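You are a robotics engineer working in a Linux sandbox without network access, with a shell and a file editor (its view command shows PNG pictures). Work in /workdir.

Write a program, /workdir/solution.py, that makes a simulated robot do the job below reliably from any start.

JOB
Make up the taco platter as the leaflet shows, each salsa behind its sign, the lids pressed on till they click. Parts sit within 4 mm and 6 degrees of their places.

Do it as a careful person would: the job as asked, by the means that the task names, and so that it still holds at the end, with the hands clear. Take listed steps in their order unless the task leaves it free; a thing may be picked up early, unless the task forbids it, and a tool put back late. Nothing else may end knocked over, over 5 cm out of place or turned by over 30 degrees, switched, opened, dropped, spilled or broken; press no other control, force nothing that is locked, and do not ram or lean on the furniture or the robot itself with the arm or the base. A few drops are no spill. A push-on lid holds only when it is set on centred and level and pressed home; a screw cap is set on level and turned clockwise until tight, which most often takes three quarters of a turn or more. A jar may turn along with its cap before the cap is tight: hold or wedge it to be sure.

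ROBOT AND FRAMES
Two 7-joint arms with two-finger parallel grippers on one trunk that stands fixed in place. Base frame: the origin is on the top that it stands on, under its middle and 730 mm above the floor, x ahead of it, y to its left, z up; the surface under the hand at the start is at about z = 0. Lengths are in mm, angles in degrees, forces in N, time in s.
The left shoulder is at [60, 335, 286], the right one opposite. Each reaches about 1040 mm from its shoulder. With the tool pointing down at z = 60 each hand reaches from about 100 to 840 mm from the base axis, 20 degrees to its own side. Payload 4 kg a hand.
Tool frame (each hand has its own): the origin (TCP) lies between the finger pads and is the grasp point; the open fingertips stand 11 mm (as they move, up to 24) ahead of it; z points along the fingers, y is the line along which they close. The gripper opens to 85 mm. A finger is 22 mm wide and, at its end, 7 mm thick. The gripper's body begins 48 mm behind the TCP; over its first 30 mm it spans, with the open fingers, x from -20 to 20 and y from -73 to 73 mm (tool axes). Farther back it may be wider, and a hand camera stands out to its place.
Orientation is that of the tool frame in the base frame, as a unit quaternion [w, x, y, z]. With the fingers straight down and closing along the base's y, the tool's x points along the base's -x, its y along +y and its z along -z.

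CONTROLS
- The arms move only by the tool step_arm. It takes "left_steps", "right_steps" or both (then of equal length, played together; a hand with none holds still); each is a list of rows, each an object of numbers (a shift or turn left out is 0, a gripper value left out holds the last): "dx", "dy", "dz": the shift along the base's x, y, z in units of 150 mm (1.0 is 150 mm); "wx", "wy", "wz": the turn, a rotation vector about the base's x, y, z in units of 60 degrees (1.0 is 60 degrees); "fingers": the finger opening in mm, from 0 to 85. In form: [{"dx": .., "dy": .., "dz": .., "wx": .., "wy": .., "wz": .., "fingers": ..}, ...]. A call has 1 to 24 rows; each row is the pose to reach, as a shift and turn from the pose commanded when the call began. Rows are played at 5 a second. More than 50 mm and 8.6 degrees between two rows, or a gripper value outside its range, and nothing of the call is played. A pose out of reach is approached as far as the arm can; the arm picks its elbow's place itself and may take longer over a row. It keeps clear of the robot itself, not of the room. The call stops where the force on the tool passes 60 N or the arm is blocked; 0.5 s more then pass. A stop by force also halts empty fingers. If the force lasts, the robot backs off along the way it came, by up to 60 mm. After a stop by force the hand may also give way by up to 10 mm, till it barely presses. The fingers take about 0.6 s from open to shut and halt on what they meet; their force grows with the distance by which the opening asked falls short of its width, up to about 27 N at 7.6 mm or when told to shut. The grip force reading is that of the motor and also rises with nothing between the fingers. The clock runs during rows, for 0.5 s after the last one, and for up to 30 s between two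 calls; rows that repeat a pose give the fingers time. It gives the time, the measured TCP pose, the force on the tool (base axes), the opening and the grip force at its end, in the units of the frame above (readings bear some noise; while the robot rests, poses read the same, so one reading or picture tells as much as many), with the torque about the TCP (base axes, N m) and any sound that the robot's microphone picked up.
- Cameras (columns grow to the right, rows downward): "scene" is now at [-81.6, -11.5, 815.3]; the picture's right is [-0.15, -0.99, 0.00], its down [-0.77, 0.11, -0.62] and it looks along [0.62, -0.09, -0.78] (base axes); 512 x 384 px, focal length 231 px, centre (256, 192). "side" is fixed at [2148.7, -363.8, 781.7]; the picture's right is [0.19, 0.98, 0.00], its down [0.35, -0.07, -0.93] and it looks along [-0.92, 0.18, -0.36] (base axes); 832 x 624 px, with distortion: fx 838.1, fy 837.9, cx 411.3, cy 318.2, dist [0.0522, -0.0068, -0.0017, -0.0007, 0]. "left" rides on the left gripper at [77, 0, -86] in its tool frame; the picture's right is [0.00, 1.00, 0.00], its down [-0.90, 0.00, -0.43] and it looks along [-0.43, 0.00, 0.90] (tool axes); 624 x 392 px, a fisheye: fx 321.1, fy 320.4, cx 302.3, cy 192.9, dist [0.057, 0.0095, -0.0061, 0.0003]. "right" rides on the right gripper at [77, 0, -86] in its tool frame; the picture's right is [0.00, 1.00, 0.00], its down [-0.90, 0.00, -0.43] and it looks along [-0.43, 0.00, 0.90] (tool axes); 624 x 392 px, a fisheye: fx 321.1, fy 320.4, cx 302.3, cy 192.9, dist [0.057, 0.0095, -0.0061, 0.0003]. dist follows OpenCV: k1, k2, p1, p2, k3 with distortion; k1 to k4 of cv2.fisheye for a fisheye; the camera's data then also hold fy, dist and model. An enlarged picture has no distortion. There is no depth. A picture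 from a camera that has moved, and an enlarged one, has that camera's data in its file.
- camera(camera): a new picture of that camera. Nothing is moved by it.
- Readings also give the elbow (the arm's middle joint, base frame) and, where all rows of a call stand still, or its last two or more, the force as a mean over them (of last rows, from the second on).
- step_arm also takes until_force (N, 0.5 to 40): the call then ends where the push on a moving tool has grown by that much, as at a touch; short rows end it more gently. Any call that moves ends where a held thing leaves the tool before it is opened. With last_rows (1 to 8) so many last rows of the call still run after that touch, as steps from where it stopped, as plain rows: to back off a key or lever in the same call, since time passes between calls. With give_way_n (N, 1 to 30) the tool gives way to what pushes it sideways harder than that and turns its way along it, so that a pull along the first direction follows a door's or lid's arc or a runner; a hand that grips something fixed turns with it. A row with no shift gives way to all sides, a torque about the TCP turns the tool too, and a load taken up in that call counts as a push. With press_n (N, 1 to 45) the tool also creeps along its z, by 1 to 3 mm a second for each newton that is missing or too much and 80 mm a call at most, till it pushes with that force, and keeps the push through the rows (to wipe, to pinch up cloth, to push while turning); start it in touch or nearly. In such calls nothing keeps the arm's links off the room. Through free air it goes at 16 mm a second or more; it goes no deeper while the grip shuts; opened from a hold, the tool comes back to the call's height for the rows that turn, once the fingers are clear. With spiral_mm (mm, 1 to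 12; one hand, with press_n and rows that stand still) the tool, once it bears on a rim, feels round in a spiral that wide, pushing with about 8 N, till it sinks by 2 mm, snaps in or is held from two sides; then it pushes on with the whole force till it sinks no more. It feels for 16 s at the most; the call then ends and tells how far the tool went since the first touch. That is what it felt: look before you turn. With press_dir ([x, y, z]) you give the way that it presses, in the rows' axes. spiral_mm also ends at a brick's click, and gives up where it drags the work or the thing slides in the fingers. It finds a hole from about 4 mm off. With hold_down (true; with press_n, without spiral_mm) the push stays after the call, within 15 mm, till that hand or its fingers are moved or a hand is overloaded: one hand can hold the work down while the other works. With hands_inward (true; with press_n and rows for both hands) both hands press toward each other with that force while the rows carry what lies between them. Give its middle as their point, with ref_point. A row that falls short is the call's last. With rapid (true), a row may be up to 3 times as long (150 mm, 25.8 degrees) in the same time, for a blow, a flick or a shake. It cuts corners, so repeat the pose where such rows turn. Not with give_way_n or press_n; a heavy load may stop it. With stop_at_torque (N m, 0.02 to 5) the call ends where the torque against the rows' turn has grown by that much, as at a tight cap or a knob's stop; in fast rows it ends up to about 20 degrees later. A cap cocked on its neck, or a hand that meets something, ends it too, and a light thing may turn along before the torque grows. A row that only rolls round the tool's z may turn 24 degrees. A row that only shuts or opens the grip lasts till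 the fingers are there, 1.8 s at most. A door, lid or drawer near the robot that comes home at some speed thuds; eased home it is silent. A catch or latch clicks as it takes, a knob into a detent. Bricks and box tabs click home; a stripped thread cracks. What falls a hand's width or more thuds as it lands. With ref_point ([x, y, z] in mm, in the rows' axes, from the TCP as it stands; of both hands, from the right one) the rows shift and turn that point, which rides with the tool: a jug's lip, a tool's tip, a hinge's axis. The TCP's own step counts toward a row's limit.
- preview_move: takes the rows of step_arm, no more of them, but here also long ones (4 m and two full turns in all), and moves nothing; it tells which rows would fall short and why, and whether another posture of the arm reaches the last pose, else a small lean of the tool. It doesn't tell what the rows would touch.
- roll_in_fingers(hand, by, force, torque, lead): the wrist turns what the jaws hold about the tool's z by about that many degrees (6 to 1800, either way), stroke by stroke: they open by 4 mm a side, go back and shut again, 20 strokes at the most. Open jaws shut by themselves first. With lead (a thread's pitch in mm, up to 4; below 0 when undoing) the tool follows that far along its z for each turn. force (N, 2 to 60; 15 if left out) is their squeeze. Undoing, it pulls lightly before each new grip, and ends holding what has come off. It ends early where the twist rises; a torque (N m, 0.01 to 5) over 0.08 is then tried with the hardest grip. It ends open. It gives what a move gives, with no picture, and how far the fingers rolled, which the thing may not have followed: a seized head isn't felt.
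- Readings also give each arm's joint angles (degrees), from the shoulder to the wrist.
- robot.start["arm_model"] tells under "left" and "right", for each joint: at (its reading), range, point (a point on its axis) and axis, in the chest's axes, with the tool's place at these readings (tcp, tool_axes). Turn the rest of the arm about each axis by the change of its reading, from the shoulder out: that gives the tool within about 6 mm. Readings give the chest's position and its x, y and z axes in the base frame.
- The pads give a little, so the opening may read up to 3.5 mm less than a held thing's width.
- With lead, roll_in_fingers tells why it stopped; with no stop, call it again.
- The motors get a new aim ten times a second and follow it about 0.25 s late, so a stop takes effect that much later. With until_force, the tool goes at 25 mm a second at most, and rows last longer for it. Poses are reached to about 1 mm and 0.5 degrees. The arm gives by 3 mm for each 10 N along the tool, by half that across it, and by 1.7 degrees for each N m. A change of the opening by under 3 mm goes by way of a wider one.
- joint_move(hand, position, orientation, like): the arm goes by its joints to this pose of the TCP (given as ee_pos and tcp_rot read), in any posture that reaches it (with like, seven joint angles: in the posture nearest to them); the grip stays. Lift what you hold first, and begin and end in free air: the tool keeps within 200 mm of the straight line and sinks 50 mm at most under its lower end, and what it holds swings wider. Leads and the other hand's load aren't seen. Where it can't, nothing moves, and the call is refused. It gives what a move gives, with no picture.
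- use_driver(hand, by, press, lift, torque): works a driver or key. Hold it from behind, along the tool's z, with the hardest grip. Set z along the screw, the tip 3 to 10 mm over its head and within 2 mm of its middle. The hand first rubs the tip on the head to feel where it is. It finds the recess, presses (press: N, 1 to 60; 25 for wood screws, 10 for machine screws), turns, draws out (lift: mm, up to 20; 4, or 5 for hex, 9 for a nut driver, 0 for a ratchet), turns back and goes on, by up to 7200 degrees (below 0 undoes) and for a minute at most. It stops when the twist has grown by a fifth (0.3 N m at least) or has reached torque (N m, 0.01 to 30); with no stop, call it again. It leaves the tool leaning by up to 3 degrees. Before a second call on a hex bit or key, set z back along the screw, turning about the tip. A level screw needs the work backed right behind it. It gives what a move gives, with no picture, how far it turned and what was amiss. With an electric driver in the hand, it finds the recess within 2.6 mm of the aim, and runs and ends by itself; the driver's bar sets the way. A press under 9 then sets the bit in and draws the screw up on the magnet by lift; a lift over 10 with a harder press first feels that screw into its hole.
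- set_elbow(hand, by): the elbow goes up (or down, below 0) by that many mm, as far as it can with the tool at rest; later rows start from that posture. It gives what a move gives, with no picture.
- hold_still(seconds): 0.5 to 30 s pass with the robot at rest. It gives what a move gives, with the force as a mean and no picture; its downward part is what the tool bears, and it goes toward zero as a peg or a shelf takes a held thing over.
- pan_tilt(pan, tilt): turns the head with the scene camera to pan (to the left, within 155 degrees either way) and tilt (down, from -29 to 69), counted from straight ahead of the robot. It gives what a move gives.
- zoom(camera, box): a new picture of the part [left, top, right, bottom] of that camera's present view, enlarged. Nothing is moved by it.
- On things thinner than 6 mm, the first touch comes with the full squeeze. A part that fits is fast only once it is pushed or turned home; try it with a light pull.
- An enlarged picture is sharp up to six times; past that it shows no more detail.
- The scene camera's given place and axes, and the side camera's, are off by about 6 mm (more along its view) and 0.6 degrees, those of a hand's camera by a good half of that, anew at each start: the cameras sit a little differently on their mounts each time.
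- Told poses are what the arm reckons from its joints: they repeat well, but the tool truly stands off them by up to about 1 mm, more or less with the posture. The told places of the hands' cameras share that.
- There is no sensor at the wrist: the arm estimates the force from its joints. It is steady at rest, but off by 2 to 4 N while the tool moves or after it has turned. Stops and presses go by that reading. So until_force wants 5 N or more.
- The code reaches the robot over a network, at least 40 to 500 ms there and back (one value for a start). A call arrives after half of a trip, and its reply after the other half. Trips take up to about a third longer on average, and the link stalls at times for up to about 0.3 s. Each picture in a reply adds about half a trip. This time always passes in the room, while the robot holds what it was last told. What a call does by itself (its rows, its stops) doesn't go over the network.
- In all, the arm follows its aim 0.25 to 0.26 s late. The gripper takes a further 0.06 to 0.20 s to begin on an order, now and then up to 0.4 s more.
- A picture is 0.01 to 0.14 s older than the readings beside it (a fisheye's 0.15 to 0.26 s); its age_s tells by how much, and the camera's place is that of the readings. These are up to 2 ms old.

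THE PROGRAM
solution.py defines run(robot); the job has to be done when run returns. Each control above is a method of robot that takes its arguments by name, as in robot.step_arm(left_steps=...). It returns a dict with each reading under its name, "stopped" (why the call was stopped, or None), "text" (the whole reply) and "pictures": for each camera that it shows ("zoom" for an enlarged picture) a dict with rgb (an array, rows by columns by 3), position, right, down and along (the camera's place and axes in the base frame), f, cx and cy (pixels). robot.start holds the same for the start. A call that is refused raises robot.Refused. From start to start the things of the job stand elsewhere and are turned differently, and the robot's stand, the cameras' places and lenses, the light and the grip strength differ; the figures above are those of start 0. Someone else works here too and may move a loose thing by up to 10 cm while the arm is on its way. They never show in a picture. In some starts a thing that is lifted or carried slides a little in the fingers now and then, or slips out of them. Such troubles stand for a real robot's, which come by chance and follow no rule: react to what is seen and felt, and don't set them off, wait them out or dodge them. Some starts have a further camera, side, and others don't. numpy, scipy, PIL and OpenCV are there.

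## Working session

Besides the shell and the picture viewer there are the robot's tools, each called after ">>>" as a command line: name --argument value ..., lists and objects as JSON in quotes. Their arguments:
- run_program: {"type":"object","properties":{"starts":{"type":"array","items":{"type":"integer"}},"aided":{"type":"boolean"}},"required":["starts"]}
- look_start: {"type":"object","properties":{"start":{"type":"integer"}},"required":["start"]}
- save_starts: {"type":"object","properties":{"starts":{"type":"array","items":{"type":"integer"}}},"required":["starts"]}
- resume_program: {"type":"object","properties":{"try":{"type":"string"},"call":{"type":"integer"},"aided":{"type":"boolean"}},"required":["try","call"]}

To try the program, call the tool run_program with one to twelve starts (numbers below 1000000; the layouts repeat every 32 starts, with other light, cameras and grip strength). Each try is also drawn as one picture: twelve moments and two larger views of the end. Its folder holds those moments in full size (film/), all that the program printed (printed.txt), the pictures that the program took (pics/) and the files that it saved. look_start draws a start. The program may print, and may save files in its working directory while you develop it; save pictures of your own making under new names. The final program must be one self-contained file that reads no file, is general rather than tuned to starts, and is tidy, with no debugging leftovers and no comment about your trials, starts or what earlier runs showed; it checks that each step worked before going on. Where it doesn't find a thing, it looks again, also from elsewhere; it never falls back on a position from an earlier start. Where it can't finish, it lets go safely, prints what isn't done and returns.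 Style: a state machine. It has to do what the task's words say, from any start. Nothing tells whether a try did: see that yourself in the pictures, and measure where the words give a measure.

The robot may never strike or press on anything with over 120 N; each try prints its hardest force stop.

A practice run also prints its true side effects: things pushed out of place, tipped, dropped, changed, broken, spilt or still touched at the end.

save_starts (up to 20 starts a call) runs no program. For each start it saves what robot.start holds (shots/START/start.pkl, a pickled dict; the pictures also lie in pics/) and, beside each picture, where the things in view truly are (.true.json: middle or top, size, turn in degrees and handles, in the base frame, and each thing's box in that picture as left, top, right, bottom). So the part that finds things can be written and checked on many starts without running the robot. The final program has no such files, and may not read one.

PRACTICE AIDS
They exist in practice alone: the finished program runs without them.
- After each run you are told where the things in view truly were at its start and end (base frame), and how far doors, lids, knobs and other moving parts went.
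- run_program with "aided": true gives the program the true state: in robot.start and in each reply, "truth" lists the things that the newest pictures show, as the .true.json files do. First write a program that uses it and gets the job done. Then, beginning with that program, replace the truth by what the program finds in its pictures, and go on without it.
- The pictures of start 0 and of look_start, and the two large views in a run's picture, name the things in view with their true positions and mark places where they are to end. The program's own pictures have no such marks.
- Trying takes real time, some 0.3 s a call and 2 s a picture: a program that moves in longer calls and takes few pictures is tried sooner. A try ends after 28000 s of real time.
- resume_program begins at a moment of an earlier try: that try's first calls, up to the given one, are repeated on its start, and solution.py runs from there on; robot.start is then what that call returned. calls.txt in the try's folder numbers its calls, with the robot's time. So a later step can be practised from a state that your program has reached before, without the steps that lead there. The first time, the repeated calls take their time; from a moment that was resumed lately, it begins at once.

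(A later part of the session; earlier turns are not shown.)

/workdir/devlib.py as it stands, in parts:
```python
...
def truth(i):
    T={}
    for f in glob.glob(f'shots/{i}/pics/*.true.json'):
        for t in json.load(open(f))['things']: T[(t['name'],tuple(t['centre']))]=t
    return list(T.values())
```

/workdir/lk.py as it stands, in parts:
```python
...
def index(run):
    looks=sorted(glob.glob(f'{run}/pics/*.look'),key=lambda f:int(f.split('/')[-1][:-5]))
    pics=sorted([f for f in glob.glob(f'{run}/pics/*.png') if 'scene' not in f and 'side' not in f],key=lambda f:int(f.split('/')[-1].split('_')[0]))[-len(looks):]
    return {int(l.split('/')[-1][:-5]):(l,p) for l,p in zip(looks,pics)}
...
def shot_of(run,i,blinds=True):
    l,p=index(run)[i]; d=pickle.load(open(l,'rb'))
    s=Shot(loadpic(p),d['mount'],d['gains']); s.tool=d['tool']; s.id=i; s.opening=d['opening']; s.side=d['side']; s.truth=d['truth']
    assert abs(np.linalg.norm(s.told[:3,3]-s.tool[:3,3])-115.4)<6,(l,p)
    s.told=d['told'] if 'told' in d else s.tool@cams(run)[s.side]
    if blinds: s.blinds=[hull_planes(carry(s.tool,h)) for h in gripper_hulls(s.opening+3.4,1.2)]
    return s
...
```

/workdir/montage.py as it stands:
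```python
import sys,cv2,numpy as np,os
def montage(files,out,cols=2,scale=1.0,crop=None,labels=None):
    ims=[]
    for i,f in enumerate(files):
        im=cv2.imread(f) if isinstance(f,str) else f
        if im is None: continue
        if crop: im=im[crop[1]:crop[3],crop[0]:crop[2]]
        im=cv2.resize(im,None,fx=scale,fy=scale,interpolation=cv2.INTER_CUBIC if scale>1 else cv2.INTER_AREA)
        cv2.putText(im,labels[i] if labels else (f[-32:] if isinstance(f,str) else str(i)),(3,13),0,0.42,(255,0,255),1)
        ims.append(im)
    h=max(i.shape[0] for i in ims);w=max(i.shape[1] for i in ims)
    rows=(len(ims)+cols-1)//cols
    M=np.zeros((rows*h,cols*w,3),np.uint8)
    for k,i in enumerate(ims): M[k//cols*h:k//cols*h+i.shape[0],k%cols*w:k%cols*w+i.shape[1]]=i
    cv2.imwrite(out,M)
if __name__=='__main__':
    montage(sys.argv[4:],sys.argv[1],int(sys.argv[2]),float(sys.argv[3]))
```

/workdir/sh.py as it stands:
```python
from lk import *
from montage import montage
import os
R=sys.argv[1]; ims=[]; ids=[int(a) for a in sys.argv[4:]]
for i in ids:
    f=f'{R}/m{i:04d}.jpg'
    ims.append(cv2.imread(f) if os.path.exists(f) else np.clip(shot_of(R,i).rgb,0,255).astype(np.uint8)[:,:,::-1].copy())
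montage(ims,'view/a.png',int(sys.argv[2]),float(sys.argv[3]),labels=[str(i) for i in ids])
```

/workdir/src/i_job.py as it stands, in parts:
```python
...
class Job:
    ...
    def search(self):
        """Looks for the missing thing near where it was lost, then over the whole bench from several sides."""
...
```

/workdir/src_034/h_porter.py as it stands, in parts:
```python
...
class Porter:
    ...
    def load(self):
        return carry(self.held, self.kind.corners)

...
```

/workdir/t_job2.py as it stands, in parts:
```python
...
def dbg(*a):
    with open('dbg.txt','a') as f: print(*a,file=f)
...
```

View /workdir/view/a.png

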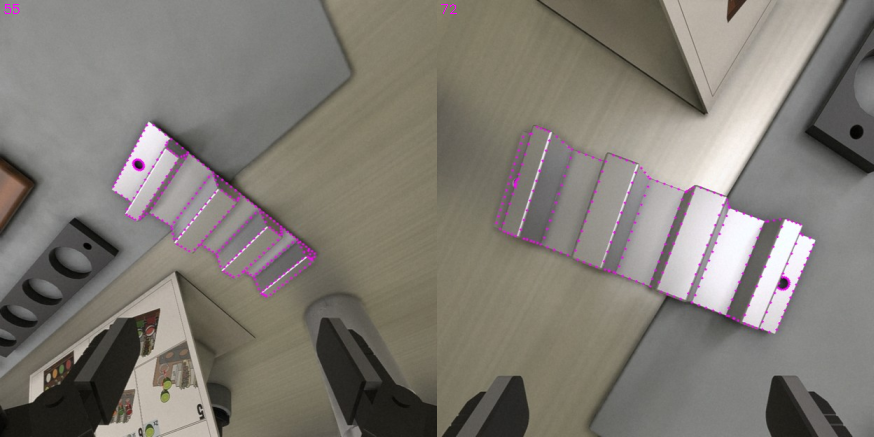

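```bash
cd /workdir && python - <<'EOF'
import pickle,numpy as np
from devlib import truth
s=pickle.load(open('shots/5/start.pkl','rb'))
m=s['arm_model']['right']
print({k:(v if k in('range','at') else '...') for k,v in m.items()})
for i in range(32):
    T=truth(i); print(i,[(t['name'][-5:],t['centre'],t['yaw'],t['tilt']) for t in T if 'rack' in t['name'] or 'rail' in t['name'] or 'board' in t['name']])
EOF
sed -n '/^8[3-9] /p;/^90 /p' runs/039_start133/log.txt | cut -c1-260; cat runs/*/log.txt | python -c "
import sys,re
import numpy as np
v=[]
for l in sys.stdin:
    m=re.search(r' j \[([^\]]*)\]',l)
    if m:
        j=[float(x) for x in m.group(1).split()]
        if len(j)==7: v.append(j)
v=np.array(v); print(len(v),v.min(0),v.max(0),np.percentile(v[:,3],[99,99.9]))"
```

```text
{'at': [1.85, 21.62, -35.71, 89.79, 12.97, 72.72, 140.48], 'range': [[-175.0, 175.0], [-126.0, 126.0], [-175.0, 175.0], [2.0, 145.0], [-175.0, 175.0], [-117.0, 117.0], [-175.0, 175.0]], 'point': '...', 'axis': '...', 'slides': '...', 'tcp': '...', 'tool_axes': '...'}
0 [('board', [629.0, -89.0, 28.0], 90.0, 0), (' rack', [450.0, -477.0, 28.0], -98.0, 0), (' rail', [444.0, -90.0, 19.0], 90.0, 0)]
1 [('board', [665.0, -25.0, 28.0], 90.0, 0), (' rack', [410.0, -405.0, 27.0], 58.0, 6), (' rail', [480.0, -25.0, 19.0], 90.0, 0)]
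2 [('board', [565.0, -25.0, 28.0], 90.0, 0), (' rack', [317.0, -394.0, 27.0], 101.0, 10), (' rail', [380.0, -25.0, 19.0], 90.0, 0)]
3 [('board', [715.0, -75.0, 28.0], 90.0, 0), (' rack', [447.0, -408.0, 26.0], 139.0, 5), (' rail', [530.0, -75.0, 19.0], 90.0, 0)]
4 [('board', [627.0, -66.0, 28.0], 91.0, 0), (' rack', [381.0, -402.0, 27.0], 17.0, 5), (' rail', [442.0, -68.0, 19.0], 91.0, 0)]
5 [('board', [573.0, -16.0, 28.0], 90.0, 0), (' rack', [295.0, -305.0, 25.0], -170.0, 4), (' rail', [388.0, -17.0, 19.0], 90.0, 0)]
6 [('board', [615.0, -75.0, 28.0], 90.0, 0), (' rack', [386.0, -447.0, 28.0], -115.0, 0), (' rail', [428.0, -101.0, 19.0], -89.0, 0)]
7 [('board', [615.0, -75.0, 28.0], 90.0, 0), (' rack', [360.0, -429.0, 25.0], -92.0, 12), (' rail', [430.0, -75.0, 19.0], 90.0, 0)]
8 [('board', [565.0, -25.0, 28.0], 90.0, 0), (' rack', [356.0, -441.0, 28.0], -66.0, 0), (' rail', [380.0, -25.0, 19.0], 90.0, 0)]
9 [('board', [615.0, -25.0, 28.0], 90.0, 0), (' rack', [344.0, -376.0, 25.0], 125.0, 5), (' rail', [430.0, -25.0, 19.0], 90.0, 0)]
10 [('board', [565.0, -75.0, 28.0], 90.0, 0), (' rack', [333.0, -430.0, 28.0], -122.0, 0), (' rail', [380.0, -75.0, 19.0], 90.0, 0)]
11 [('board', [565.0, -25.0, 28.0], 90.0, 0), (' rack', [287.0, -375.0, 25.0], 142.0, 4), (' rail', [380.0, -25.0, 19.0], 90.0, 0)]
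12 [('board', [615.0, 25.0, 28.0], 90.0, 0), (' rack', [357.0, -253.0, 27.0], 4.0, 5), (' rail', [430.0, 25.0, 19.0], 90.0, 0)]
13 [('board', [665.0, -25.0, 28.0], 90.0, 0), (' rack', [390.0, -393.0, 25.0], -42.0, 5), (' rail', [480.0, -25.0, 19.0], 90.0, 0)]
14 [('board', [665.0, -125.0, 28.0], 90.0, 0), (' rack', [454.0, -549.0, 28.0], 116.0, 0), (' rail', [480.0, -125.0, 19.0], 90.0, 0)]
15 [('board', [615.0, -75.0, 28.0], 90.0, 0), (' rack', [446.0, -420.0, 28.0], -13.0, 0), (' rail', [430.0, -75.0, 19.0], 90.0, 0)]
16 [('board', [565.0, -25.0, 28.0], 90.0, 0), (' rack', [304.0, -365.0, 26.0], 175.0, 5), (' rail', [380.0, -25.0, 19.0], 90.0, 0)]
17 [('board', [624.0, -44.0, 28.0], 90.0, 0), (' rack', [388.0, -415.0, 28.0], -64.0, 0), (' rail', [439.0, -45.0, 19.0], 90.0, 0)]
18 [('board', [615.0, -25.0, 28.0], 90.0, 0), (' rack', [367.0, -381.0, 27.0], -96.0, 12), (' rail', [430.0, -25.0, 19.0], 90.0, 0)]
19 [('board', [615.0, -75.0, 28.0], 90.0, 0), (' rack', [405.0, -490.0, 28.0], 5.0, 0), (' rail', [430.0, -75.0, 19.0], 90.0, 0)]
20 [('board', [626.0, 74.0, 28.0], 90.0, 0), (' rack', [442.0, -251.0, 28.0], 90.0, 0), (' rail', [441.0, 74.0, 19.0], 90.0, 0)]
21 [('board', [617.0, -77.0, 28.0], 90.0, 0), (' rack', [370.0, -445.0, 27.0], -103.0, 10), (' rail', [432.0, -78.0, 19.0], 90.0, 0)]
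22 [('board', [615.0, 25.0, 28.0], 90.0, 0), (' rack', [343.0, -348.0, 26.0], 31.0, 4), (' rail', [430.0, 25.0, 19.0], 90.0, 0)]
23 [('board', [665.0, -125.0, 28.0], 90.0, 0), (' rack', [392.0, -466.0, 26.0], -150.0, 4), (' rail', [480.0, -125.0, 19.0], 90.0, 0)]
24 [('board', [665.0, 25.0, 28.0], 90.0, 0), (' rack', [490.0, -344.0, 28.0], 90.0, 0), (' rail', [480.0, 25.0, 19.0], 90.0, 0)]
25 [('board', [565.0, -25.0, 28.0], 90.0, 0), (' rack', [313.0, -380.0, 27.0], -115.0, 7), (' rail', [380.0, -25.0, 19.0], 90.0, 0)]
26 [('board', [665.0, -25.0, 28.0], 90.0, 0), (' rack', [400.0, -359.0, 26.0], 35.0, 5), (' rail', [480.0, -25.0, 19.0], 90.0, 0)]
27 [('board', [565.0, -25.0, 28.0], 90.0, 0), (' rack', [400.0, -337.0, 28.0], -91.0, 0), (' rail', [380.0, -25.0, 19.0], 90.0, 0)]
28 [('board', [715.0, -75.0, 28.0], 90.0, 0), (' rack', [439.0, -372.0, 25.0], 173.0, 4), (' rail', [530.0, -75.0, 19.0], 90.0, 0)]
29 [('board', [565.0, -25.0, 28.0], 90.0, 0), (' rack', [380.0, -350.0, 28.0], 90.0, 0), (' rail', [380.0, -25.0, 19.0], 90.0, 0)]
30 [('board', [665.0, -125.0, 28.0], 90.0, 0), (' rack', [480.0, -450.0, 28.0], 90.0, 0), (' rail', [480.0, -125.0, 19.0], 90.0, 0)]
31 [('board', [679.0, -41.0, 28.0], 89.0, 0), (' rack', [438.0, -441.0, 28.0], -48.0, 0), (' rail', [494.0, -39.0, 19.0], 89.0, 0)]
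83 181.9 step_arm r 1 {} [318.1, -342.9, 196.3] F [-5.7, -0.8, 4.0] w 52.1 0.2 elb [ 167. -338.  693.] j [ -1.  14.  22. 118. -19.  68. -25.] None []
84 183.6 step_arm r 5 {} [321.2, -304.6, 125.1] F [-5.7, -0.5, 4.5] w 52.5 0.0 elb [ 173. -333.  691.] j [  2.  15.  21. 136. -36.  41. -30.] None []
86 185.3 step_arm r 2 {} [322.3, -304.8, 125.0] F [-6.0, 0.4, 5.3] w 52.5 0.0 elb [ 174. -331.  691.] j [  2.  15.  21. 135. -35.  41. -32.] None []
87 189.4 step_arm r 17 {'until_force': 7.0} [326.9, -303.7, 45.9] F [0.3, 0.2, 0.5] w 52.5 0.0 elb [ 270. -361.  649.] j [ -7.  30.  10. 139. -56.  27. -10.] None []
89 191.0 step_arm r 1 {} [327.3, -303.8, 46.1] F [0.8, -0.6, 0.3] w 34.3 23.1 elb [ 270. -361.  649.] j [ -7.  30.  10. 139. -56.  27.  -9.] None []
90 193.5 step_arm r 9 {} [327.3, -303.9, 140.2] F [1.0, -0.1, -2.4] w 34.3 23.0 elb [ 159. -329.  695.] j [  4.  13.  22. 133. -32.  44. -36.] None []
15071 [ -57.  -45. -101.    1. -158.  -52. -168.] [141.  81. 127. 140. 127. 117. 171.] [129.   136.93]
```

```bash
cd /workdir && sed -n 170,275p runs/039_start133/dbg.txt | cut -c1-170 | grep -v "board \["; python sh.py runs/039_start133 3 0.55 305 309 351 357 421 447
```

```text
CHOOSE @ 287 t 532 taco 2 cpu 0.0
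APPROACH @ 287 t 532
  measure 290 taco [-0.2 -0.1 -0.3 -0.  -0.1 -0.3] merit 0.54 | beef taco d=[-0.4 -0.8 -0.8] tilt 0.0/0
  measure 293 taco [-0.2  0.2 -0.  -0.  -0.   0. ] merit 0.58 | beef taco d=[-0.5 -0.6 -0.8] tilt 0.0/0
TAKE @ 293 t 541
  grip right lean -0.0 cost 0.2 0.0 0.0 9.0 9.0 taco 2
  width 41.6 8.9
PUT @ 298 t 550
  call 299 stopped in row 9 (right hand): the held thing left the tool; the commanded pose is now the measured one None
  SETBACK the right arm was stopped (stopped in row 9 (right hand): the held thing left the tool; the commanded pose is now the measured one)
RECOVER @ 299 t 552
SEARCH @ 301 t 555
    taco [524.   7.  56.] 0 | beef taco d=[-0.4 -0.7 -0.6] tilt 0.2/0
    taco [ 589. -213.   23.] 82 | beef taco d=[-1.2 -0.7 -9.6] tilt 82.4/55
  SETBACK no hand can bring the taco to its place
CHOOSE @ 318 t 584 taco 2 cpu 11.9
RECOVER @ 324 t 608
SEARCH @ 326 t 613
  measure 348 taco [ -1.6  -1.1   5.4   8.6 -10.3  -9.5] merit 0.14 | beef taco d=[ -4.1  -6.1 -14.8] tilt 87.7/55
    taco [524.   7.  56.] 0 | beef taco d=[-0.4 -0.7 -0.6] tilt 0.2/0
    taco [ 583. -293.   19.] 84 | beef taco d=[  1.   -0.5 -16.5] tilt 84.0/46
CHOOSE @ 348 t 662 taco 2 cpu 2.0
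APPROACH @ 348 t 662
  measure 350 taco [ 12.4 -10.3  -1.9  -4.   -3.8  15.2] merit 0.14 | beef taco d=[-10.    8.4 -17.6] tilt 10.5/46
  measure 353 taco [-3.   7.8  4.7 10.3  2.1 -2.9] merit 0.06 | beef taco d=[ -6.3   4.8 -14.1] tilt 0.0/46
  measure 356 taco [0. 0. 0. 0. 0. 0.] merit -0.73 | beef taco d=[ -6.3   4.8 -14.1] tilt 0.0/46
  SETBACK the taco is not seen where it was
RECOVER @ 356 t 676
SEARCH @ 357 t 679
  measure 378 taco [ 1.   1.6  2.   7.3 -0.4  0.9] merit 0.07 | beef taco d=[-0.7  2.  -8.9] tilt 66.2/46
  measure 380 taco [ -7.   -5.8   1.6   5.  -44.2 -11.7] merit 0.12 | beef taco d=[-24.1   1.  -17.2] tilt 84.4/55
  SETBACK the taco is not in sight
    taco [524.   7.  56.] 0 | beef taco d=[-0.4 -0.7 -0.6] tilt 0.2/0
RECOVER @ 380 t 723
CHOOSE @ 382 t 728 taco 2 cpu 0.0
SEARCH @ 382 t 728
  measure 398 taco [0. 0. 0. 0. 0. 0.] merit -0.19 | beef taco d=[ 0.7  0.7 -8.7] tilt 78.2/55
  SETBACK the taco is not in sight
    taco [524.   7.  56.] 0 | beef taco d=[-0.4 -0.7 -0.6] tilt 0.2/0
RECOVER @ 398 t 760
CHOOSE @ 400 t 765 taco 2 cpu 0.0
SEARCH @ 400 t 765
  measure 416 taco [ 0.3 -6.5  3.7  6.8 -3.8 -8.8] merit 0.11 | beef taco d=[-0.3  2.4 -7.5] tilt 76.7/46
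  measure 418 taco [ 5.3 -4.4  6.1  8.4 24.2 -2.4] merit 0.20 | beef taco d=[ 17.8  -4.6 -19.2] tilt 88.9/55
    taco [524.   7.  56.] 0 | beef taco d=[-0.4 -0.7 -0.6] tilt 0.2/0
    taco [ 582. -290.   28.] 77 | beef taco d=[-0.3  2.4 -7.5] tilt 76.7/46
    taco [ 608. -217.   14.] 89 | beef taco d=[ 17.8  -4.6 -19.2] tilt 88.9/55
CHOOSE @ 418 t 804 taco 2 cpu 2.3
APPROACH @ 418 t 804
  measure 420 taco [ 20.3  -3.7 -10.7  -1.   -8.1  21.1] merit 0.06 | beef taco d=[-15.4   8.2 -20.6] tilt 13.4/46
  measure 423 taco [0. 0. 0. 0. 0. 0.] merit -0.50 | beef taco d=[-15.4   8.2 -20.6] tilt 13.4/46
  SETBACK the taco is not seen where it was
RECOVER @ 423 t 814
SEARCH @ 424 t 816
  measure 444 taco [0. 0. 0. 0. 0. 0.] merit -0.18 | beef taco d=[ -1.6   0.7 -10.9] tilt 72.8/46
    taco [524.   7.  56.] 0 | beef taco d=[-0.4 -0.7 -0.6] tilt 0.2/0
    taco [ 608. -217.   14.] 89 | beef taco d=[ 17.8  -4.6 -19.2] tilt 88.9/55
CHOOSE @ 444 t 852 taco 2 cpu 0.9
APPROACH @ 444 t 852
  measure 446 taco [ 1.   1.7 -0.2  1.3 -0.1  0.2] merit 0.28 | beef taco d=[ 18.1  -3.1 -19.5] tilt 3.9/55
  measure 449 taco [ 0.4  1.8 -0.4  2.2 -0.7  2. ] merit 0.26 | beef taco d=[ 17.8  -2.3 -19.9] tilt 4.1/55
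TAKE @ 449 t 858
  grip right lean 10.0 cost 15.4 0.0 0.0 3.5 7.0 taco 2
  width 58.1 0.0
  SETBACK the fingers met something at the taco
RECOVER @ 451 t 864
SEARCH @ 452 t 866
  measure 459 taco [0. 0. 0. 0. 0. 0.] merit -0.21 | beef taco d=[11.4  4.1 13.9] tilt 98.1/53
  measure 475 taco [0. 0. 0. 0. 0. 0.] merit -0.28 | beef taco d=[ 26.1  -6.6 -15.9] tilt 83.8/46
  measure 477 taco [0. 0. 0. 0. 0. 0.] merit -0.24 | beef taco d=[  5.    5.1 -13.8] tilt 79.2/46
  measure 479 taco [0. 0. 0. 0. 0. 0.] merit -0.19 | beef taco d=[ 21.2   4.4 -12. ] tilt 79.2/53
  measure 481 taco [ -5.5  -5.6   0.9   9.9 -38.   -7. ] merit 0.14 | beef taco d=[-22.4  -0.4 -18.5] tilt 86.8/53
  SETBACK the taco is not in sight
    taco [524.   7.  56.] 0 | beef taco d=[-0.4 -0.7 -0.6] tilt 0.2/0
RECOVER @ 481 t 916
CHOOSE @ 483 t 921 taco 2 cpu 0.0
SEARCH @ 483 t 921
  measure 499 taco [0. 0. 0. 0. 0. 0.] merit -0.24 | beef taco d=[  1.3  -1.  -15.9] tilt 84.6/46
  measure 501 taco [0. 0. 0. 0. 0. 0.] merit -0.19 | beef taco d=[ 0.5  1.7 -9.6] tilt 78.9/53
  SETBACK the taco is not in sight
    taco [524.   7.  56.] 0 | beef taco d=[-0.4 -0.7 -0.6] tilt 0.2/0
RECOVER @ 501 t 959
CHOOSE @ 503 t 964 taco 2 cpu 0.0
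SEARCH @ 503 t 964
  measure 519 taco [0. 0. 0. 0. 0. 0.] merit -0.61 | beef taco d=[ -3.9   6.9 -14.5] tilt 81.9/46
  measure 521 taco [-0.4 -3.9  5.9  6.3 -7.  -9. ] merit 0.11 | beef taco d=[ -4.6  -7.1 -17.7] tilt 87.1/53
    taco [524.   7.  56.] 0 | beef taco d=[-0.4 -0.7 -0.6] tilt 0.2/0
    taco [ 584. -222.   16.] 87 | beef taco d=[ -4.6  -7.1 -17.7] tilt 87.1/53
CHOOSE @ 521 t 994 taco 2 cpu 2.2
APPROACH @ 521 t 994
  measure 523 taco [0. 0. 0. 0. 0. 0.] merit -0.08 | beef taco d=[ -4.6  -7.1 -17.7] tilt 8.4/53
  SETBACK the taco is not seen where it was
FINISH @ 523 t 1000Traceback (most recent call last):
  File "/workdir/sh.py", line 7, in <module>
    ims.append(cv2.imread(f) if os.path.exists(f) else np.clip(shot_of(R,i).rgb,0,255).astype(np.uint8)[:,:,::-1].copy())
                                                               ~~~~~~~^^^^^
  File "/workdir/lk.py", line 21, in shot_of
    l,p=index(run)[i]; d=pickle.load(open(l,'rb'))
        ~~~~~~~~~~^^^
KeyError: 351
```

```bash
cd /workdir && ls runs/039_start133/pics/*.look | sed 's/.*\///; s/.look//' | sort -n | awk '$1>295 && $1<460' | tr '\n' ' '; python sh.py runs/039_start133 3 0.6 293 303 305 348 350 446
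```

```text
296 303 305 307 309 311 314 316 318 321 324 329 331 333 336 338 341 343 345 348 350 353 356 359 362 364 366 368 371 373 375 378 380 384 386 388 391 393 395 398 402 404 406 409 411 413 416 418 420 423 426 428 430 432 434 437 439 441 444 446 449 454 457 459 
```

```bash
cd /workdir && python sh.py runs/039_start133 3 0.6 296 303 305 348 350 446
```

```text
(no output)
```

View /workdir/view/a.png

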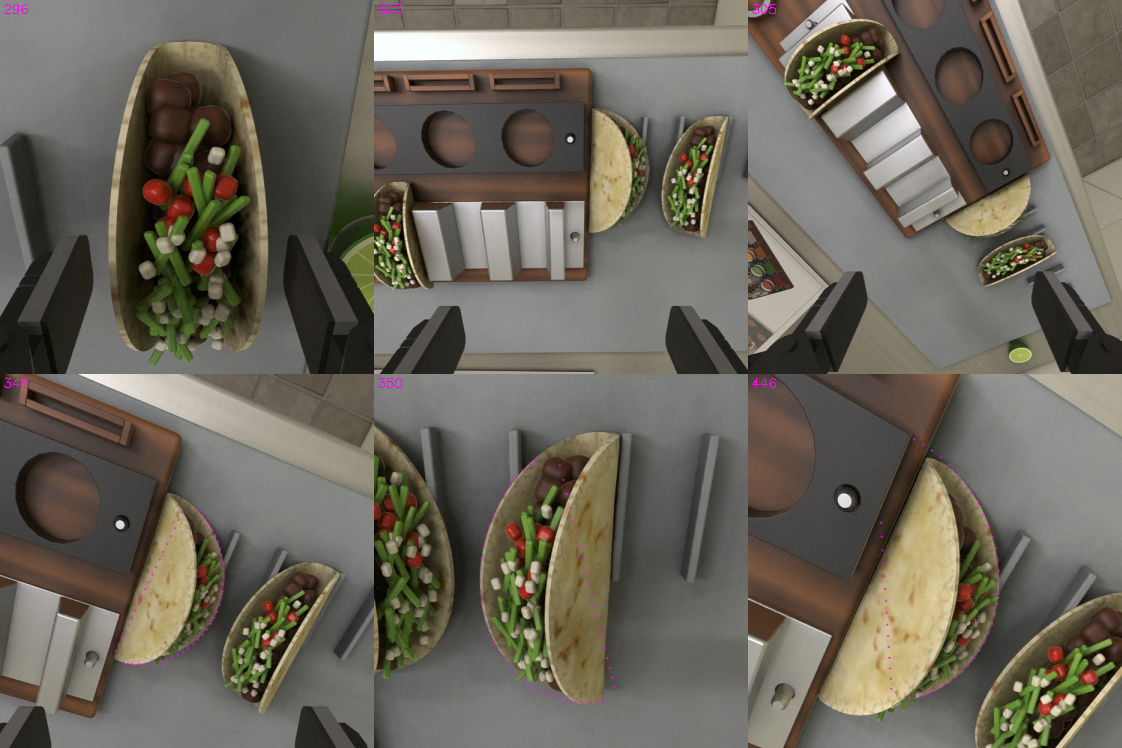

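```bash
cd /workdir && for s in 130 137 138; do echo "=== $s"; n=$(grep -n "DROP " runs/039_start$s/dbg.txt | tail -1 | cut -d: -f1); sed -n "$((n-4)),$((n+14))p" runs/039_start$s/dbg.txt | cut -c1-150 | grep -v "board \["; done; echo == 139; grep -n "CHOOSE.*lid" runs/039_start139/dbg.txt | head -1; grep -nE "SETBACK|DROP |^CHOOSE|call [0-9]|seated" runs/039_start139/dbg.txt | sed -n '/lid of/,$p' | cut -c1-170 | head -60
```

```text
=== 130
TAKE @ 147 t 235
  grip right lean -0.0 cost 0.2 0.0 0.0 9.0 9.0 taco 3
  width 41.3 16.7
PUT @ 152 t 243
  DROP taco [ 574. -360.  152.]
  SETBACK TEST DROP
RECOVER @ 154 t 245
SEARCH @ 156 t 248
  SETBACK the taco is not in sight
    taco [515. -67.  56.] 0 | beef taco d=[-0.8 -0.3 -0.9] tilt 0.2/0
    taco [516.  -1.  56.] 0 | beef taco d=[-0.8 -0.4 -0.7] tilt 0.1/0
RECOVER @ 175 t 282
CHOOSE @ 177 t 292 taco 3 cpu 0.0
SEARCH @ 177 t 292
  measure 196 taco [0. 0. 0. 0. 0. 0.] merit -0.21 | beef taco d=[  1.8   1.5 -18.5] tilt 77.8/47
  SETBACK the taco is not in sight
    taco [515. -67.  56.] 0 | beef taco d=[-0.8 -0.3 -0.9] tilt 0.2/0
=== 137
TAKE @ 243 t 396
  grip left lean 21.0 cost 1.8 345 330 9.0 9.0 red cup
  width 52.7 23.3
PUT @ 250 t 408
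  DROP red cup [637.  19. 142.]
  SETBACK TEST DROP
RECOVER @ 252 t 411
SEARCH @ 254 t 413
  measure 260 red cup [0. 0. 0. 0. 0. 0.] merit -0.31 | red salsa cup d=[ 3.1 -2.8  1.7] tilt 11.1/37
  measure 262 red cup [0. 0. 0. 0. 0. 0.] merit -0.24 | red salsa cup d=[ 2.8 -1.7 -2.6] tilt 9.5/37
  SETBACK the red cup is not in sight
RECOVER @ 278 t 453
CHOOSE @ 280 t 458 red cup cpu 0.0
SEARCH @ 280 t 458
  measure 299 red cup [0. 0. 0. 0. 0. 0.] merit -0.35 | red salsa cup d=[ 18.    6.9 -30. ] tilt 90.2/37
  SETBACK the red cup is not in sight
RECOVER @ 299 t 499
=== 138
TAKE @ 180 t 303
  grip right lean -15.0 cost 2.1 75 45 9.0 9.0 lime 2
  width 44.0 22.1
PUT @ 185 t 313
  DROP lime [488.  17. 130.]
  SETBACK TEST DROP
RECOVER @ 187 t 318
SEARCH @ 189 t 321
  SETBACK the lime is not in sight
    lime [546.  51.  40.] 0 | lime half d=[ 0.3 -0.8  0.2] tilt 0.1/0
RECOVER @ 210 t 362
CHOOSE @ 212 t 368 lime 2 cpu 0.0
SEARCH @ 212 t 368
  SETBACK the lime is not in sight
    lime [546.  51.  40.] 0 | lime half d=[ 0.3 -0.8  0.2] tilt 0.1/0
RECOVER @ 228 t 403
CHOOSE @ 230 t 410 lime 2 cpu 0.0
== 139
284:CHOOSE @ 399 t 688 lid of the red cup cpu 1.2
284:CHOOSE @ 399 t 688 lid of the red cup cpu 1.2
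290:  DROP lid [461. 212. 122.]
292:  SETBACK TEST DROP
300:CHOOSE @ 417 t 716 lid of the red cup cpu 1.4
312:  call 433 stopped in row 10 (right hand): the force on the tool changed by as much as was asked; the commanded pose now lies on the row's line, as far along as the t
314:CHOOSE @ 435 t 751 lid of the green cup cpu 1.5
322:  DROP lid [551.  14. 121.]
323:  SETBACK TEST DROP
331:CHOOSE @ 456 t 785 lid of the green cup cpu 5.1
339:  SETBACK the right arm fell short
348:CHOOSE @ 479 t 828 lid of the green cup cpu 2.1
364:  call 504 stopped in row 11 (right hand): the force on the tool changed by as much as was asked; the commanded pose now lies on the row's line, as far along as the t
366:CHOOSE @ 506 t 868 lid of the orange cup cpu 1.4
374:  DROP lid [616.  14. 120.]
375:  SETBACK TEST DROP
385:CHOOSE @ 533 t 916 lid of the orange cup cpu 4.6
393:  SETBACK the right arm fell short
401:CHOOSE @ 573 t 991 lid of the orange cup cpu 2.2
423:  call 614 stopped in row 11 (left hand): the force on the tool changed by as much as was asked; the commanded pose now lies on the row's line, as far along as the to
425:CHOOSE @ 616 t 1056 lid of the white cup cpu 0.0
427:  SETBACK the lid is not in sight
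433:CHOOSE @ 632 t 1083 lid of the white cup cpu 0.0
435:  SETBACK the lid is not in sight
441:CHOOSE @ 648 t 1110 lid of the white cup cpu 0.0
443:  SETBACK the lid is not in sight
449:CHOOSE @ 664 t 1142 lid of the white cup cpu 0.0
451:  SETBACK the lid is not in sight
457:CHOOSE @ 680 t 1166 lid of the white cup cpu 0.0
459:  SETBACK the lid is not in sight
465:CHOOSE @ 696 t 1194 lid of the white cup cpu 0.0
467:  SETBACK the lid is not in sight
473:CHOOSE @ 714 t 1229 lid of the white cup cpu 0.0
475:  SETBACK the lid is not in sight
481:CHOOSE @ 730 t 1256 lid of the white cup cpu 0.0
483:  SETBACK the lid is not in sight
489:CHOOSE @ 746 t 1283 lid of the white cup cpu 0.0
491:  SETBACK the lid is not in sight
497:CHOOSE @ 762 t 1316 lid of the white cup cpu 0.0
499:  SETBACK the lid is not in sight
```

```bash
cd /workdir && sed -n 284,432p runs/039_start139/dbg.txt | cut -c1-150 | grep -v "board \[" | grep -v "^    lid" | head -120; cat > sh2.py <<'EOF'
from lk import *
from montage import montage
import os
ims=[];labels=[]
for a in sys.argv[3:]:
    R,i=a.split(':'); R='runs/'+R; i=min(index(R),key=lambda k:abs(k-int(i)-0.1))
    f=f'{R}/m{i:04d}.jpg'
    ims.append(cv2.imread(f) if os.path.exists(f) else np.clip(shot_of(R,i).rgb,0,255).astype(np.uint8)[:,:,::-1].copy()); labels.append(a.split('start')[1].split(':')[0]+':%d'%i)
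montage(ims,'view/a.png',int(sys.argv[1]),float(sys.argv[2]),labels=labels)
EOF
python sh2.py 3 0.6 039_start130:196 039_start137:260 039_start138:191 039_start139:462 039_start139:539 039_start139:620
```

```text
CHOOSE @ 399 t 688 lid of the red cup cpu 1.2
APPROACH @ 399 t 688
  measure 401 lid [ 0.2  0.4  0.4 -0.   0.  -0. ] merit 0.42 
  measure 404 lid [ 0.2 -0.4  0.2  0.   0.   0. ] merit 0.44 
TAKE @ 404 t 696
  grip left lean 15.0 cost 4.4 345 0 9.0 9.0 lid of the red cup
  DROP lid [461. 212. 122.]
  width 48.5 0.1
  SETBACK TEST DROP
RECOVER @ 411 t 708
SEARCH @ 413 t 711
CHOOSE @ 417 t 716 lid of the red cup cpu 1.4
APPROACH @ 417 t 716
  measure 420 lid [ 0.8  0.4  0.5 -0.   0.  -0. ] merit 0.40 
  measure 423 lid [-0.   0.   0.2 -0.   0.  -0. ] merit 0.37 
TAKE @ 423 t 729
  grip right lean 15.0 cost 4.6 75 0 9.0 9.0 lid of the red cup
  width 58.0 27.4
PUT @ 428 t 739
  load 430 [-0.2  0.1  0.2  0.   0.1 -0. ] sup 0.62 
  place [-0.  -0.   0.5 -0.  -0.  -0.1] [ 0.69 64.  ]
  load 432 [-0.  -0.   0.1 -0.   0.1  0. ] sup 0.69 
  place [-0.1 -0.1  0.4 -0.  -0.  -0.1] [ 0.49 64.  ]
  call 433 stopped in row 10 (right hand): the force on the tool changed by as much as was asked; the commanded pose now lies on the row's line, as fa
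RELEASE @ 433 t 748
CHOOSE @ 435 t 751 lid of the green cup cpu 1.5
APPROACH @ 435 t 751
  measure 438 lid [ 0.6  0.4  0.5 -0.1  0.  -0. ] merit 0.41 
  measure 441 lid [-0.1  0.2  0.2 -0.   0.  -0. ] merit 0.43 
TAKE @ 441 t 761
  grip left lean 5.0 cost 3.6 30 315 9.0 9.0 lid of the green cup
  width 58.5 27.7
PUT @ 448 t 774
  DROP lid [551.  14. 121.]
  SETBACK TEST DROP
RECOVER @ 450 t 778
SEARCH @ 452 t 780
CHOOSE @ 456 t 785 lid of the green cup cpu 5.1
APPROACH @ 456 t 785
  measure 459 lid [ 0.2 -0.   1.2 -0.  -0.6 -0. ] merit 0.40 
  measure 462 lid [-0.   0.1 -0.2 -0.1  0.4 -0. ] merit 0.41 
TAKE @ 462 t 803
  grip right lean -0.0 cost 13.2 0 90 9.0 9.0 lid of the green cup
  width 58.0 26.9
PUT @ 467 t 810
  SETBACK the right arm fell short
RECOVER @ 468 t 814
SEARCH @ 473 t 821
  measure 475 lid [0. 0. 0. 0. 0. 0.] merit -1.20 
CHOOSE @ 479 t 828 lid of the green cup cpu 2.1
APPROACH @ 479 t 828
  measure 481 lid [0.7 0.2 1.1 0.1 0.2 0. ] merit 0.36 
  measure 484 lid [ 0.1 -0.1  0.   0.1  0.1  0. ] merit 0.38 
TAKE @ 484 t 837
  grip right lean -10.0 cost 5.3 75 90 9.0 9.0 lid of the green cup
  width 58.8 28.5
PUT @ 489 t 847
  load 491 [-0.  -0.  -0.1 -0.  -0.  -0. ] sup 0.66 
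  place [ 0.5  0.4  0.1 -0.  -0.  -0.2] [ 0.04 64.  ]
  load 493 [-0.3  0.1 -0.3 -0.   0.9  0. ] sup 0.79 
  place [ 0.6  2.8 -0.2 -0.   0.  -0.1] [ 0.31 64.  ]
  load 497 [-0. -0. -0.  0. -0.  0.] sup 0.81 
  place [ 0.7  0.1  0.4 -0.   0.  -0.1] [ 0.48 64.  ]
  load 502 [-0.1 -0.  -0.   0.  -0.   0. ] sup 0.80 
  place [ 0.3  0.4  0.7 -0.1  0.  -0.1] [ 0.53 64.  ]
  call 504 stopped in row 11 (right hand): the force on the tool changed by as much as was asked; the commanded pose now lies on the row's line, as fa
RELEASE @ 504 t 864
CHOOSE @ 506 t 868 lid of the orange cup cpu 1.4
APPROACH @ 506 t 868
  measure 509 lid [0.5 0.8 0.5 0.  0.  0. ] merit 0.43 
  measure 512 lid [-0.   0.   0.2 -0.   0.   0. ] merit 0.43 
TAKE @ 512 t 878
  grip left lean -0.0 cost 2.5 0 270 9.0 9.0 lid of the orange cup
  width 58.8 28.6
PUT @ 519 t 891
  DROP lid [616.  14. 120.]
  SETBACK TEST DROP
RECOVER @ 521 t 895
SEARCH @ 523 t 898
  measure 525 lid [0. 0. 0. 0. 0. 0.] merit -1.39 
  measure 533 lid [-0.1  0.   1.   0.1 -0.6  0. ] merit 0.41 
CHOOSE @ 533 t 916 lid of the orange cup cpu 4.6
APPROACH @ 533 t 916
  measure 535 lid [-0.1 -0.1 -0.1 -0.2  0.   0. ] merit 0.38 
  measure 538 lid [ 0.4  0.3 -0.  -0.1  0.4  0. ] merit 0.42 
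TAKE @ 538 t 928
  grip right lean -0.0 cost 12.7 45 90 9.0 9.0 lid of the orange cup
  width 58.8 28.0
PUT @ 546 t 939
  SETBACK the right arm fell short
RECOVER @ 547 t 941
SEARCH @ 552 t 949
  measure 555 lid [0. 0. 0. 0. 0. 0.] merit -1.48 
CHOOSE @ 573 t 991 lid of the orange cup cpu 2.2
APPROACH @ 573 t 991
  measure 576 lid [ 0.5 -0.1  0.4 -0.   0.  -0. ] merit 0.38 
  measure 580 lid [ 0.3  0.1  0.2 -0.   0.  -0. ] merit 0.40 
TAKE @ 580 t 1007
  grip left lean 10.0 cost 3.8 90 270 9.0 9.0 lid of the orange cup
  width 58.8 29.4
PUT @ 586 t 1018
  load 590 [-0.   0.1  0.1  0.   0.1 -0. ] sup 0.62 
  place [ 0.7  0.6  0.1 -0.   0.1  0. ] [ 0.34 64.  ]
  load 592 [ 0.  0.  0.  0. -0. -0.] sup 0.75 
  place [0.5 0.8 0.3 0.  0.1 0. ] [ 0.2 64. ]
  load 596 [-0.1  0.  -0.2  0.  -0.2 -0. ] sup 0.77 
  place [-1.2  1.2  0.3 -0.   0.   0. ] [ 0.26 64.  ]
  load 598 [ 0.   0.  -0.1  0.  -0.2 -0. ] sup 0.76 
  place [ 0.2  0.   0.3 -0.   0.1  0. ] [ 0.06 64.  ]
  load 600 [-0.  -0.  -0.1  0.  -0.1 -0. ] sup 0.76 
  place [ 0.1  0.1  0.4 -0.   0.1  0. ] [ 0.06 64.  ]
  load 605 [-0.   0.  -0.   0.  -0.1 -0. ] sup 0.75 
  place [-0.6 -0.7  0.4  0.   0.   0. ] [ 0.56 64.  ]
  load 610 [-0.  -0.   0.   0.  -0.1 -0. ] sup 0.77 
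  place [-0.7 -0.7  0.3 -0.   0.1  0. ] [ 0.45 64.  ]
  call 614 stopped in row 11 (left hand): the force on the tool changed by as much as was asked; the commanded pose now lies on the row's line, as far
RELEASE @ 614 t 1053
CHOOSE @ 616 t 1056 lid of the white cup cpu 0.0
SEARCH @ 616 t 1056
  SETBACK the lid is not in sight
```

View /workdir/view/a.png

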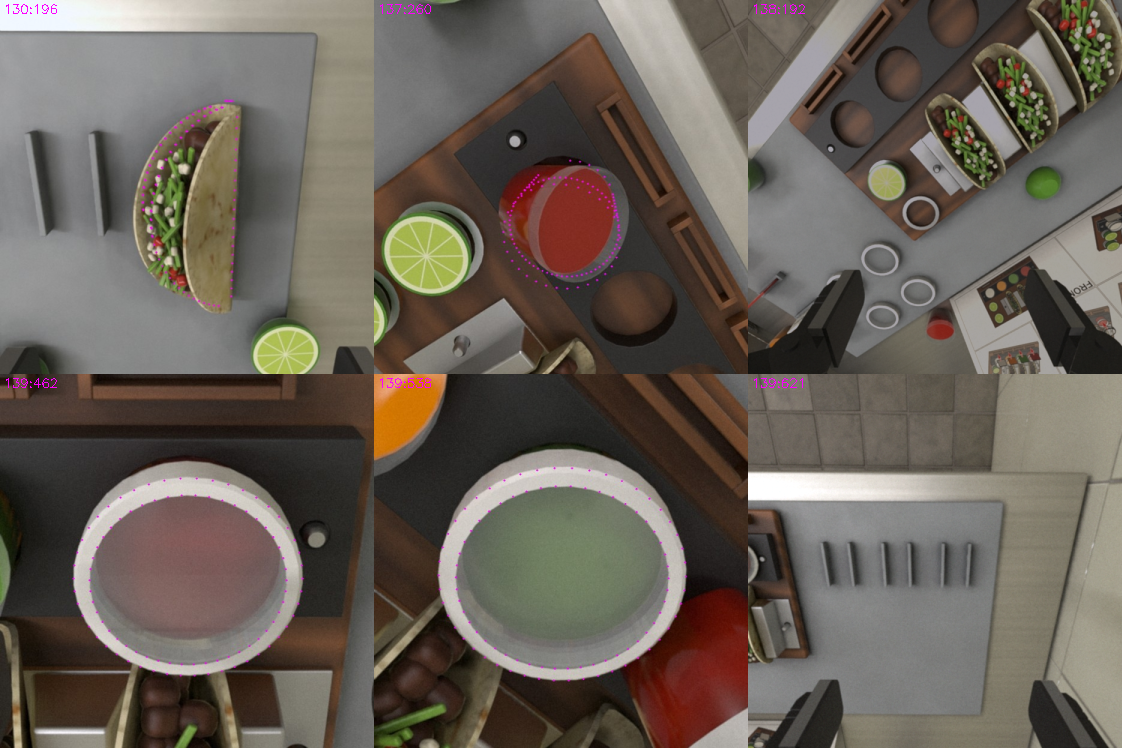

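```bash
cd /workdir && cat > sl.py <<'EOF'
import glob,re,os
for f in sorted(glob.glob('runs/*/dbg.txt')):
    L=open(f).read().splitlines(); place=None
    for k,l in enumerate(L):
        if l.startswith('CHOOSE'): place=' '.join(l.split()[5:-2])
        if ('SETBACK' in l and ('left the tool' in l or 'not in the grip' in l)):
            nxt=[m for m in L[k+1:k+30] if m.startswith('    ') and place.split()[-1 if place[-1] not in '123' else 0] in m][:3]
            st=[m.split()[0] for m in L[:k] if re.match('[A-Z_]+ @',m)][-1]
            print(f.split('/')[1],place,st,'|',' ; '.join(re.sub(r'\s+',' ',m.split('|')[0]) for m in nxt)[:110])
EOF
python sl.py; grep -h "DROP " -A12 runs/03[0-9]*/dbg.txt | grep -E "DROP |^    " | cut -c1-100 | head -70
```

```text
023_start62 orange cup TAKE |  orange cup [333. 308. 21.] 0 
023_start62 green sign PUT | 
029_start55 rack TAKE |  rack [ 392. -466. 25.] 5 
029_start55 rail TAKE |  rail [ 481. -123. 19.] 0 
029_start55 taco 2 PUT |  taco [ 711. -613. 32.] 6  ;  taco [ 617. -100. 56.] 0  ;  taco [ 674. -367. 37.] 0 
030_start55 lid of the red cup TAKE | 
032_start72 orange cup TAKE | 
032_start73 rail PUT |  rail [458. -24. 19.] 0  ;  rail [455. -22. 19.] 0 
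032_start73 rail TAKE |  rail [455. -22. 19.] 0 
035_start113 rack PUT |  rack [ 446. -312. 36.] 4 
035_start120 taco 2 TAKE |  taco [ 709. -463. 33.] 9  ;  taco [618. 50. 57.] 0  ;  taco [ 705. -295. 37.] 0 
036_start116 red sign PUT |  red sign [604. 491. 34.] 0 
036_start116 orange sign TAKE |  orange sign [688. 489. 34.] 0 
036_start123 taco 1 TAKE |  taco [ 605. -423. 38.] 0  ;  taco [ 604. -343. 38.] 0  ;  taco [ 603. -263. 37.] 0 
037_start113 rail PUT |  rail [465. -45. 19.] 0 
037_start120 rack TAKE |  rack [ 490. -344. 27.] 0 
039_start133 taco 2 PUT |  taco [524. 7. 56.] 0  ;  taco [ 589. -213. 23.] 82  ;  taco [524. 7. 56.] 0 
039_start139 taco 2 TAKE |  taco [ 605. -424. 37.] 0  ;  taco [516. 1. 57.] 0  ;  taco [ 605. -345. 37.] 0 
  DROP taco [ 574. -360.  152.]
    taco [515. -67.  56.] 0 | beef taco d=[-0.8 -0.3 -0.9] tilt 0.2/0
    taco [516.  -1.  56.] 0 | beef taco d=[-0.8 -0.4 -0.7] tilt 0.1/0
  DROP rack [528. -26. 130.]
    rack [ 473. -114.   44.] 0 | steel taco rack d=[-0.5 -1.  -0.5] tilt 0.1/0
  DROP rail [546. -18. 124.]
  DROP taco [ 562. -106.  152.]
    taco [ 615. -417.   38.] 0 | beef taco d=[-0.1 -0.7 -0.5] tilt 0.0/0
    taco [ 614. -337.   37.] 0 | beef taco d=[ 0.2 -0.8 -0.5] tilt 0.0/0
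    taco [ 589. -213.   23.] 82 | beef taco d=[-1.2 -0.7 -9.6] tilt 82.4/55
  DROP taco [ 605. -345.  151.]
    taco [ 605. -426.   37.] 0 | beef taco d=[ 0.1 -0.7 -0.5] tilt 0.0/0
    taco [518.  -1.  56.] 0 | beef taco d=[ 0.2  0.1 -0.7] tilt 0.2/0
    taco [ 604. -345.   37.] 0 | beef taco d=[-0.1 -0.2 -0.8] tilt 0.0/0
  DROP lime [ 487. -362.  128.]
    lime [ 598. -518.   12.] 0 | lime half d=[ 0.  -0.8 -0.1] tilt 0.0/0
    lime [ 487. -364.   24.] 0 | lime half d=[ 0.3 -0.5 -0. ] tilt 0.0/0
  DROP green cup [618. -62. 141.]
    green cup [615. -61.  54.] 15 | green salsa cup d=[ 0.3 -0.9 -0.9] tilt 15.5/22
  DROP orange cup [617.  12. 139.]
    orange cup [598.  61.  63.] 1 | orange salsa cup d=[ 0.9 -0.   0.4] tilt 0.7/0
  DROP lid [511. 102. 122.]
    lid [377. 210.  18.] 0 
    lid [378. 298.  18.] 0 
    lid [465. 298.  18.] 0 
    lid [468. 199.  18.] 0 
  DROP rail [428. -25. 125.]
    rail [430. -27.  19.] 0 | black salsa rail d=[ 0.5 -0.4 -0.4] tilt 0.2/0
  DROP lime [574. -57. 130.]
    lime [ 527. -445.   24.] 0 | lime half d=[-0.8 -1.4  0.1] tilt 0.0/0
    lime [ 546. -152.   89.] 14 | lime half d=[-1.5 -0.5 -0.1] tilt 14.4/14
  DROP red cup [637.  19. 142.]
  DROP lime [547.  52. 129.]
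    lime [ 488. -553.   13.] 14 | lime half d=[ 0.9 -0.1 -0.7] tilt 13.7/14
    lime [546.  51.  40.] 0 | lime half d=[ 0.3 -0.8  0.2] tilt 0.1/0
  DROP lime [488.  17. 130.]
    lime [546.  51.  40.] 0 | lime half d=[ 0.3 -0.8  0.2] tilt 0.1/0
    lime [546.  51.  40.] 0 | lime half d=[ 0.3 -0.8  0.2] tilt 0.1/0
  DROP rack [ 314. -391.  141.]
    rack [ 306. -358.   24.] 10 | steel taco rack d=[ 1.3  1.3 -0.6] tilt 9.8/9
  DROP taco [514. -68. 152.]
    taco [ 605. -424.   37.] 0 | beef taco d=[ 0.3  1.3 -0.5] tilt 0.1/0
    taco [516.   1.  57.] 0 | beef taco d=[ 0.2  0.9 -0.4] tilt 0.3/0
    taco [515. -67.  54.] 0 | beef taco d=[-0.3  1.9 -3.3] tilt 0.0/0
  DROP lime [547. 104. 127.]
    lime [ 526. -499.   16.] 25 | lime half d=[0.2 1.6 0.8] tilt 25.0/24
    lime [545.  97.  44.] 21 | lime half d=[-0.8  0.7  1.1] tilt 21.1/20
  DROP white cup [623. 125. 140.]
    white cup [639. 214.  33.] 0 | white salsa cup d=[-1.2  1.7  0.1] tilt 0.2/0
  DROP lid [461. 212. 122.]
    lid [376. 298.  18.] 0 
    lid [464. 298.  18.] 0 
    lid [376. 210.  18.] 0 
    lid [463. 212.  18.] 0 
  DROP lid [551.  14. 121.]
    lid [376. 298.  18.] 0 
    lid [464. 298.  18.] 0 
    lid [ 618. -135.   67.] 0 
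    lid [ 619. -135.   68.] 0 
  DROP lid [616.  14. 120.]
    lid [376. 298.  18.] 0 
    lid [ 618. -135.   67.] 0 
    lid [618. -60.  68.] 0 
    lid [618. -60.  69.] 1 
```

```bash
cd /workdir && sed -n 83,112p runs/039_start133/dbg.txt | cut -c1-150 | grep -v "board \["; python sh2.py 3 0.6 039_start133:135 039_start133:137 039_start133:200; sed -n 296,312p src/c_parts.py
```

```text
  DROP rail [546. -18. 124.]
  SETBACK TEST DROP
RECOVER @ 131 t 266
SEARCH @ 133 t 269
  SETBACK the rail is not in sight
RECOVER @ 150 t 299
CHOOSE @ 152 t 307 rail cpu 0.0
SEARCH @ 152 t 307
  SETBACK the rail is not in sight
RECOVER @ 166 t 334
CHOOSE @ 168 t 344 rail cpu 0.0
SEARCH @ 168 t 344
  SETBACK the rail is not in sight
RECOVER @ 182 t 364
CHOOSE @ 184 t 371 rail cpu 0.0
SEARCH @ 184 t 371
  measure 200 rail [ 0.3  0.5  0.   0.   0.6 -0.1] merit 0.25 | black salsa rail d=[-0.5 -0.6 -0.1] tilt 16.2/16
    rail [435. -17.  27.] 16 | black salsa rail d=[-0.5 -0.6 -0.1] tilt 16.2/16
CHOOSE @ 200 t 400 rail cpu 0.0
APPROACH @ 200 t 400
  measure 202 rail [ 0.3 -0.1 -0.1 -0.  -0.3 -0.1] merit 0.27 | black salsa rail d=[-0.3 -0.8 -0.1] tilt 16.5/16
  measure 206 rail [ 0.1  0.1  0.1  0.  -0.2  0. ] merit 0.27 | black salsa rail d=[-0.2 -0.7 -0. ] tilt 16.7/16
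TAKE @ 206 t 410
  grip left lean -0.0 cost 1.1 0.0 0.0 9.0 9.0 rail
  width 24.5 20.2
PUT @ 211 t 420
        options = [pose, pose @ frame((0, 0, 44), turn(X, 180))]
        return max(options, key=lambda option: shot.sample(shot.project(carry(option, band))).std(axis=0).sum())

    def gripped(self, opening):
        """The silhouette with the foot; the pads cover a sliver of the upper sides."""
        shape, tint = Outline(), 0.0 if self.colour == "white" else TINTS[self.colour]
        for side in (-1, 1):
            x, face = side * 1.5, side * X
            shape.line((x, -23, 44), (x, 23, 44), 16, Z, face - 0.03 * Z, inward=-face - 0.5 * Z, tint=tint, rule=ONE)
            shape.line((x, -24, 0), (x, 24, 0), 16, face + 0.05 * Z, inward=Z - 0.5 * face, tint=tint)
            shape.line((-1.5, side * 24.6, 44), (1.5, side * 24.6, 44), 3, inward=-side * Y, tint=TINTS[self.colour])
            for end in (-1, 1):
                for half, low, high in ((25, 0, 18), (24.6, 26, 44)):
                    shape.line((x, end * half, low), (x, end * half, high), 8, face, inward=-end * Y, tint=TINTS[self.colour])
        return shape
```

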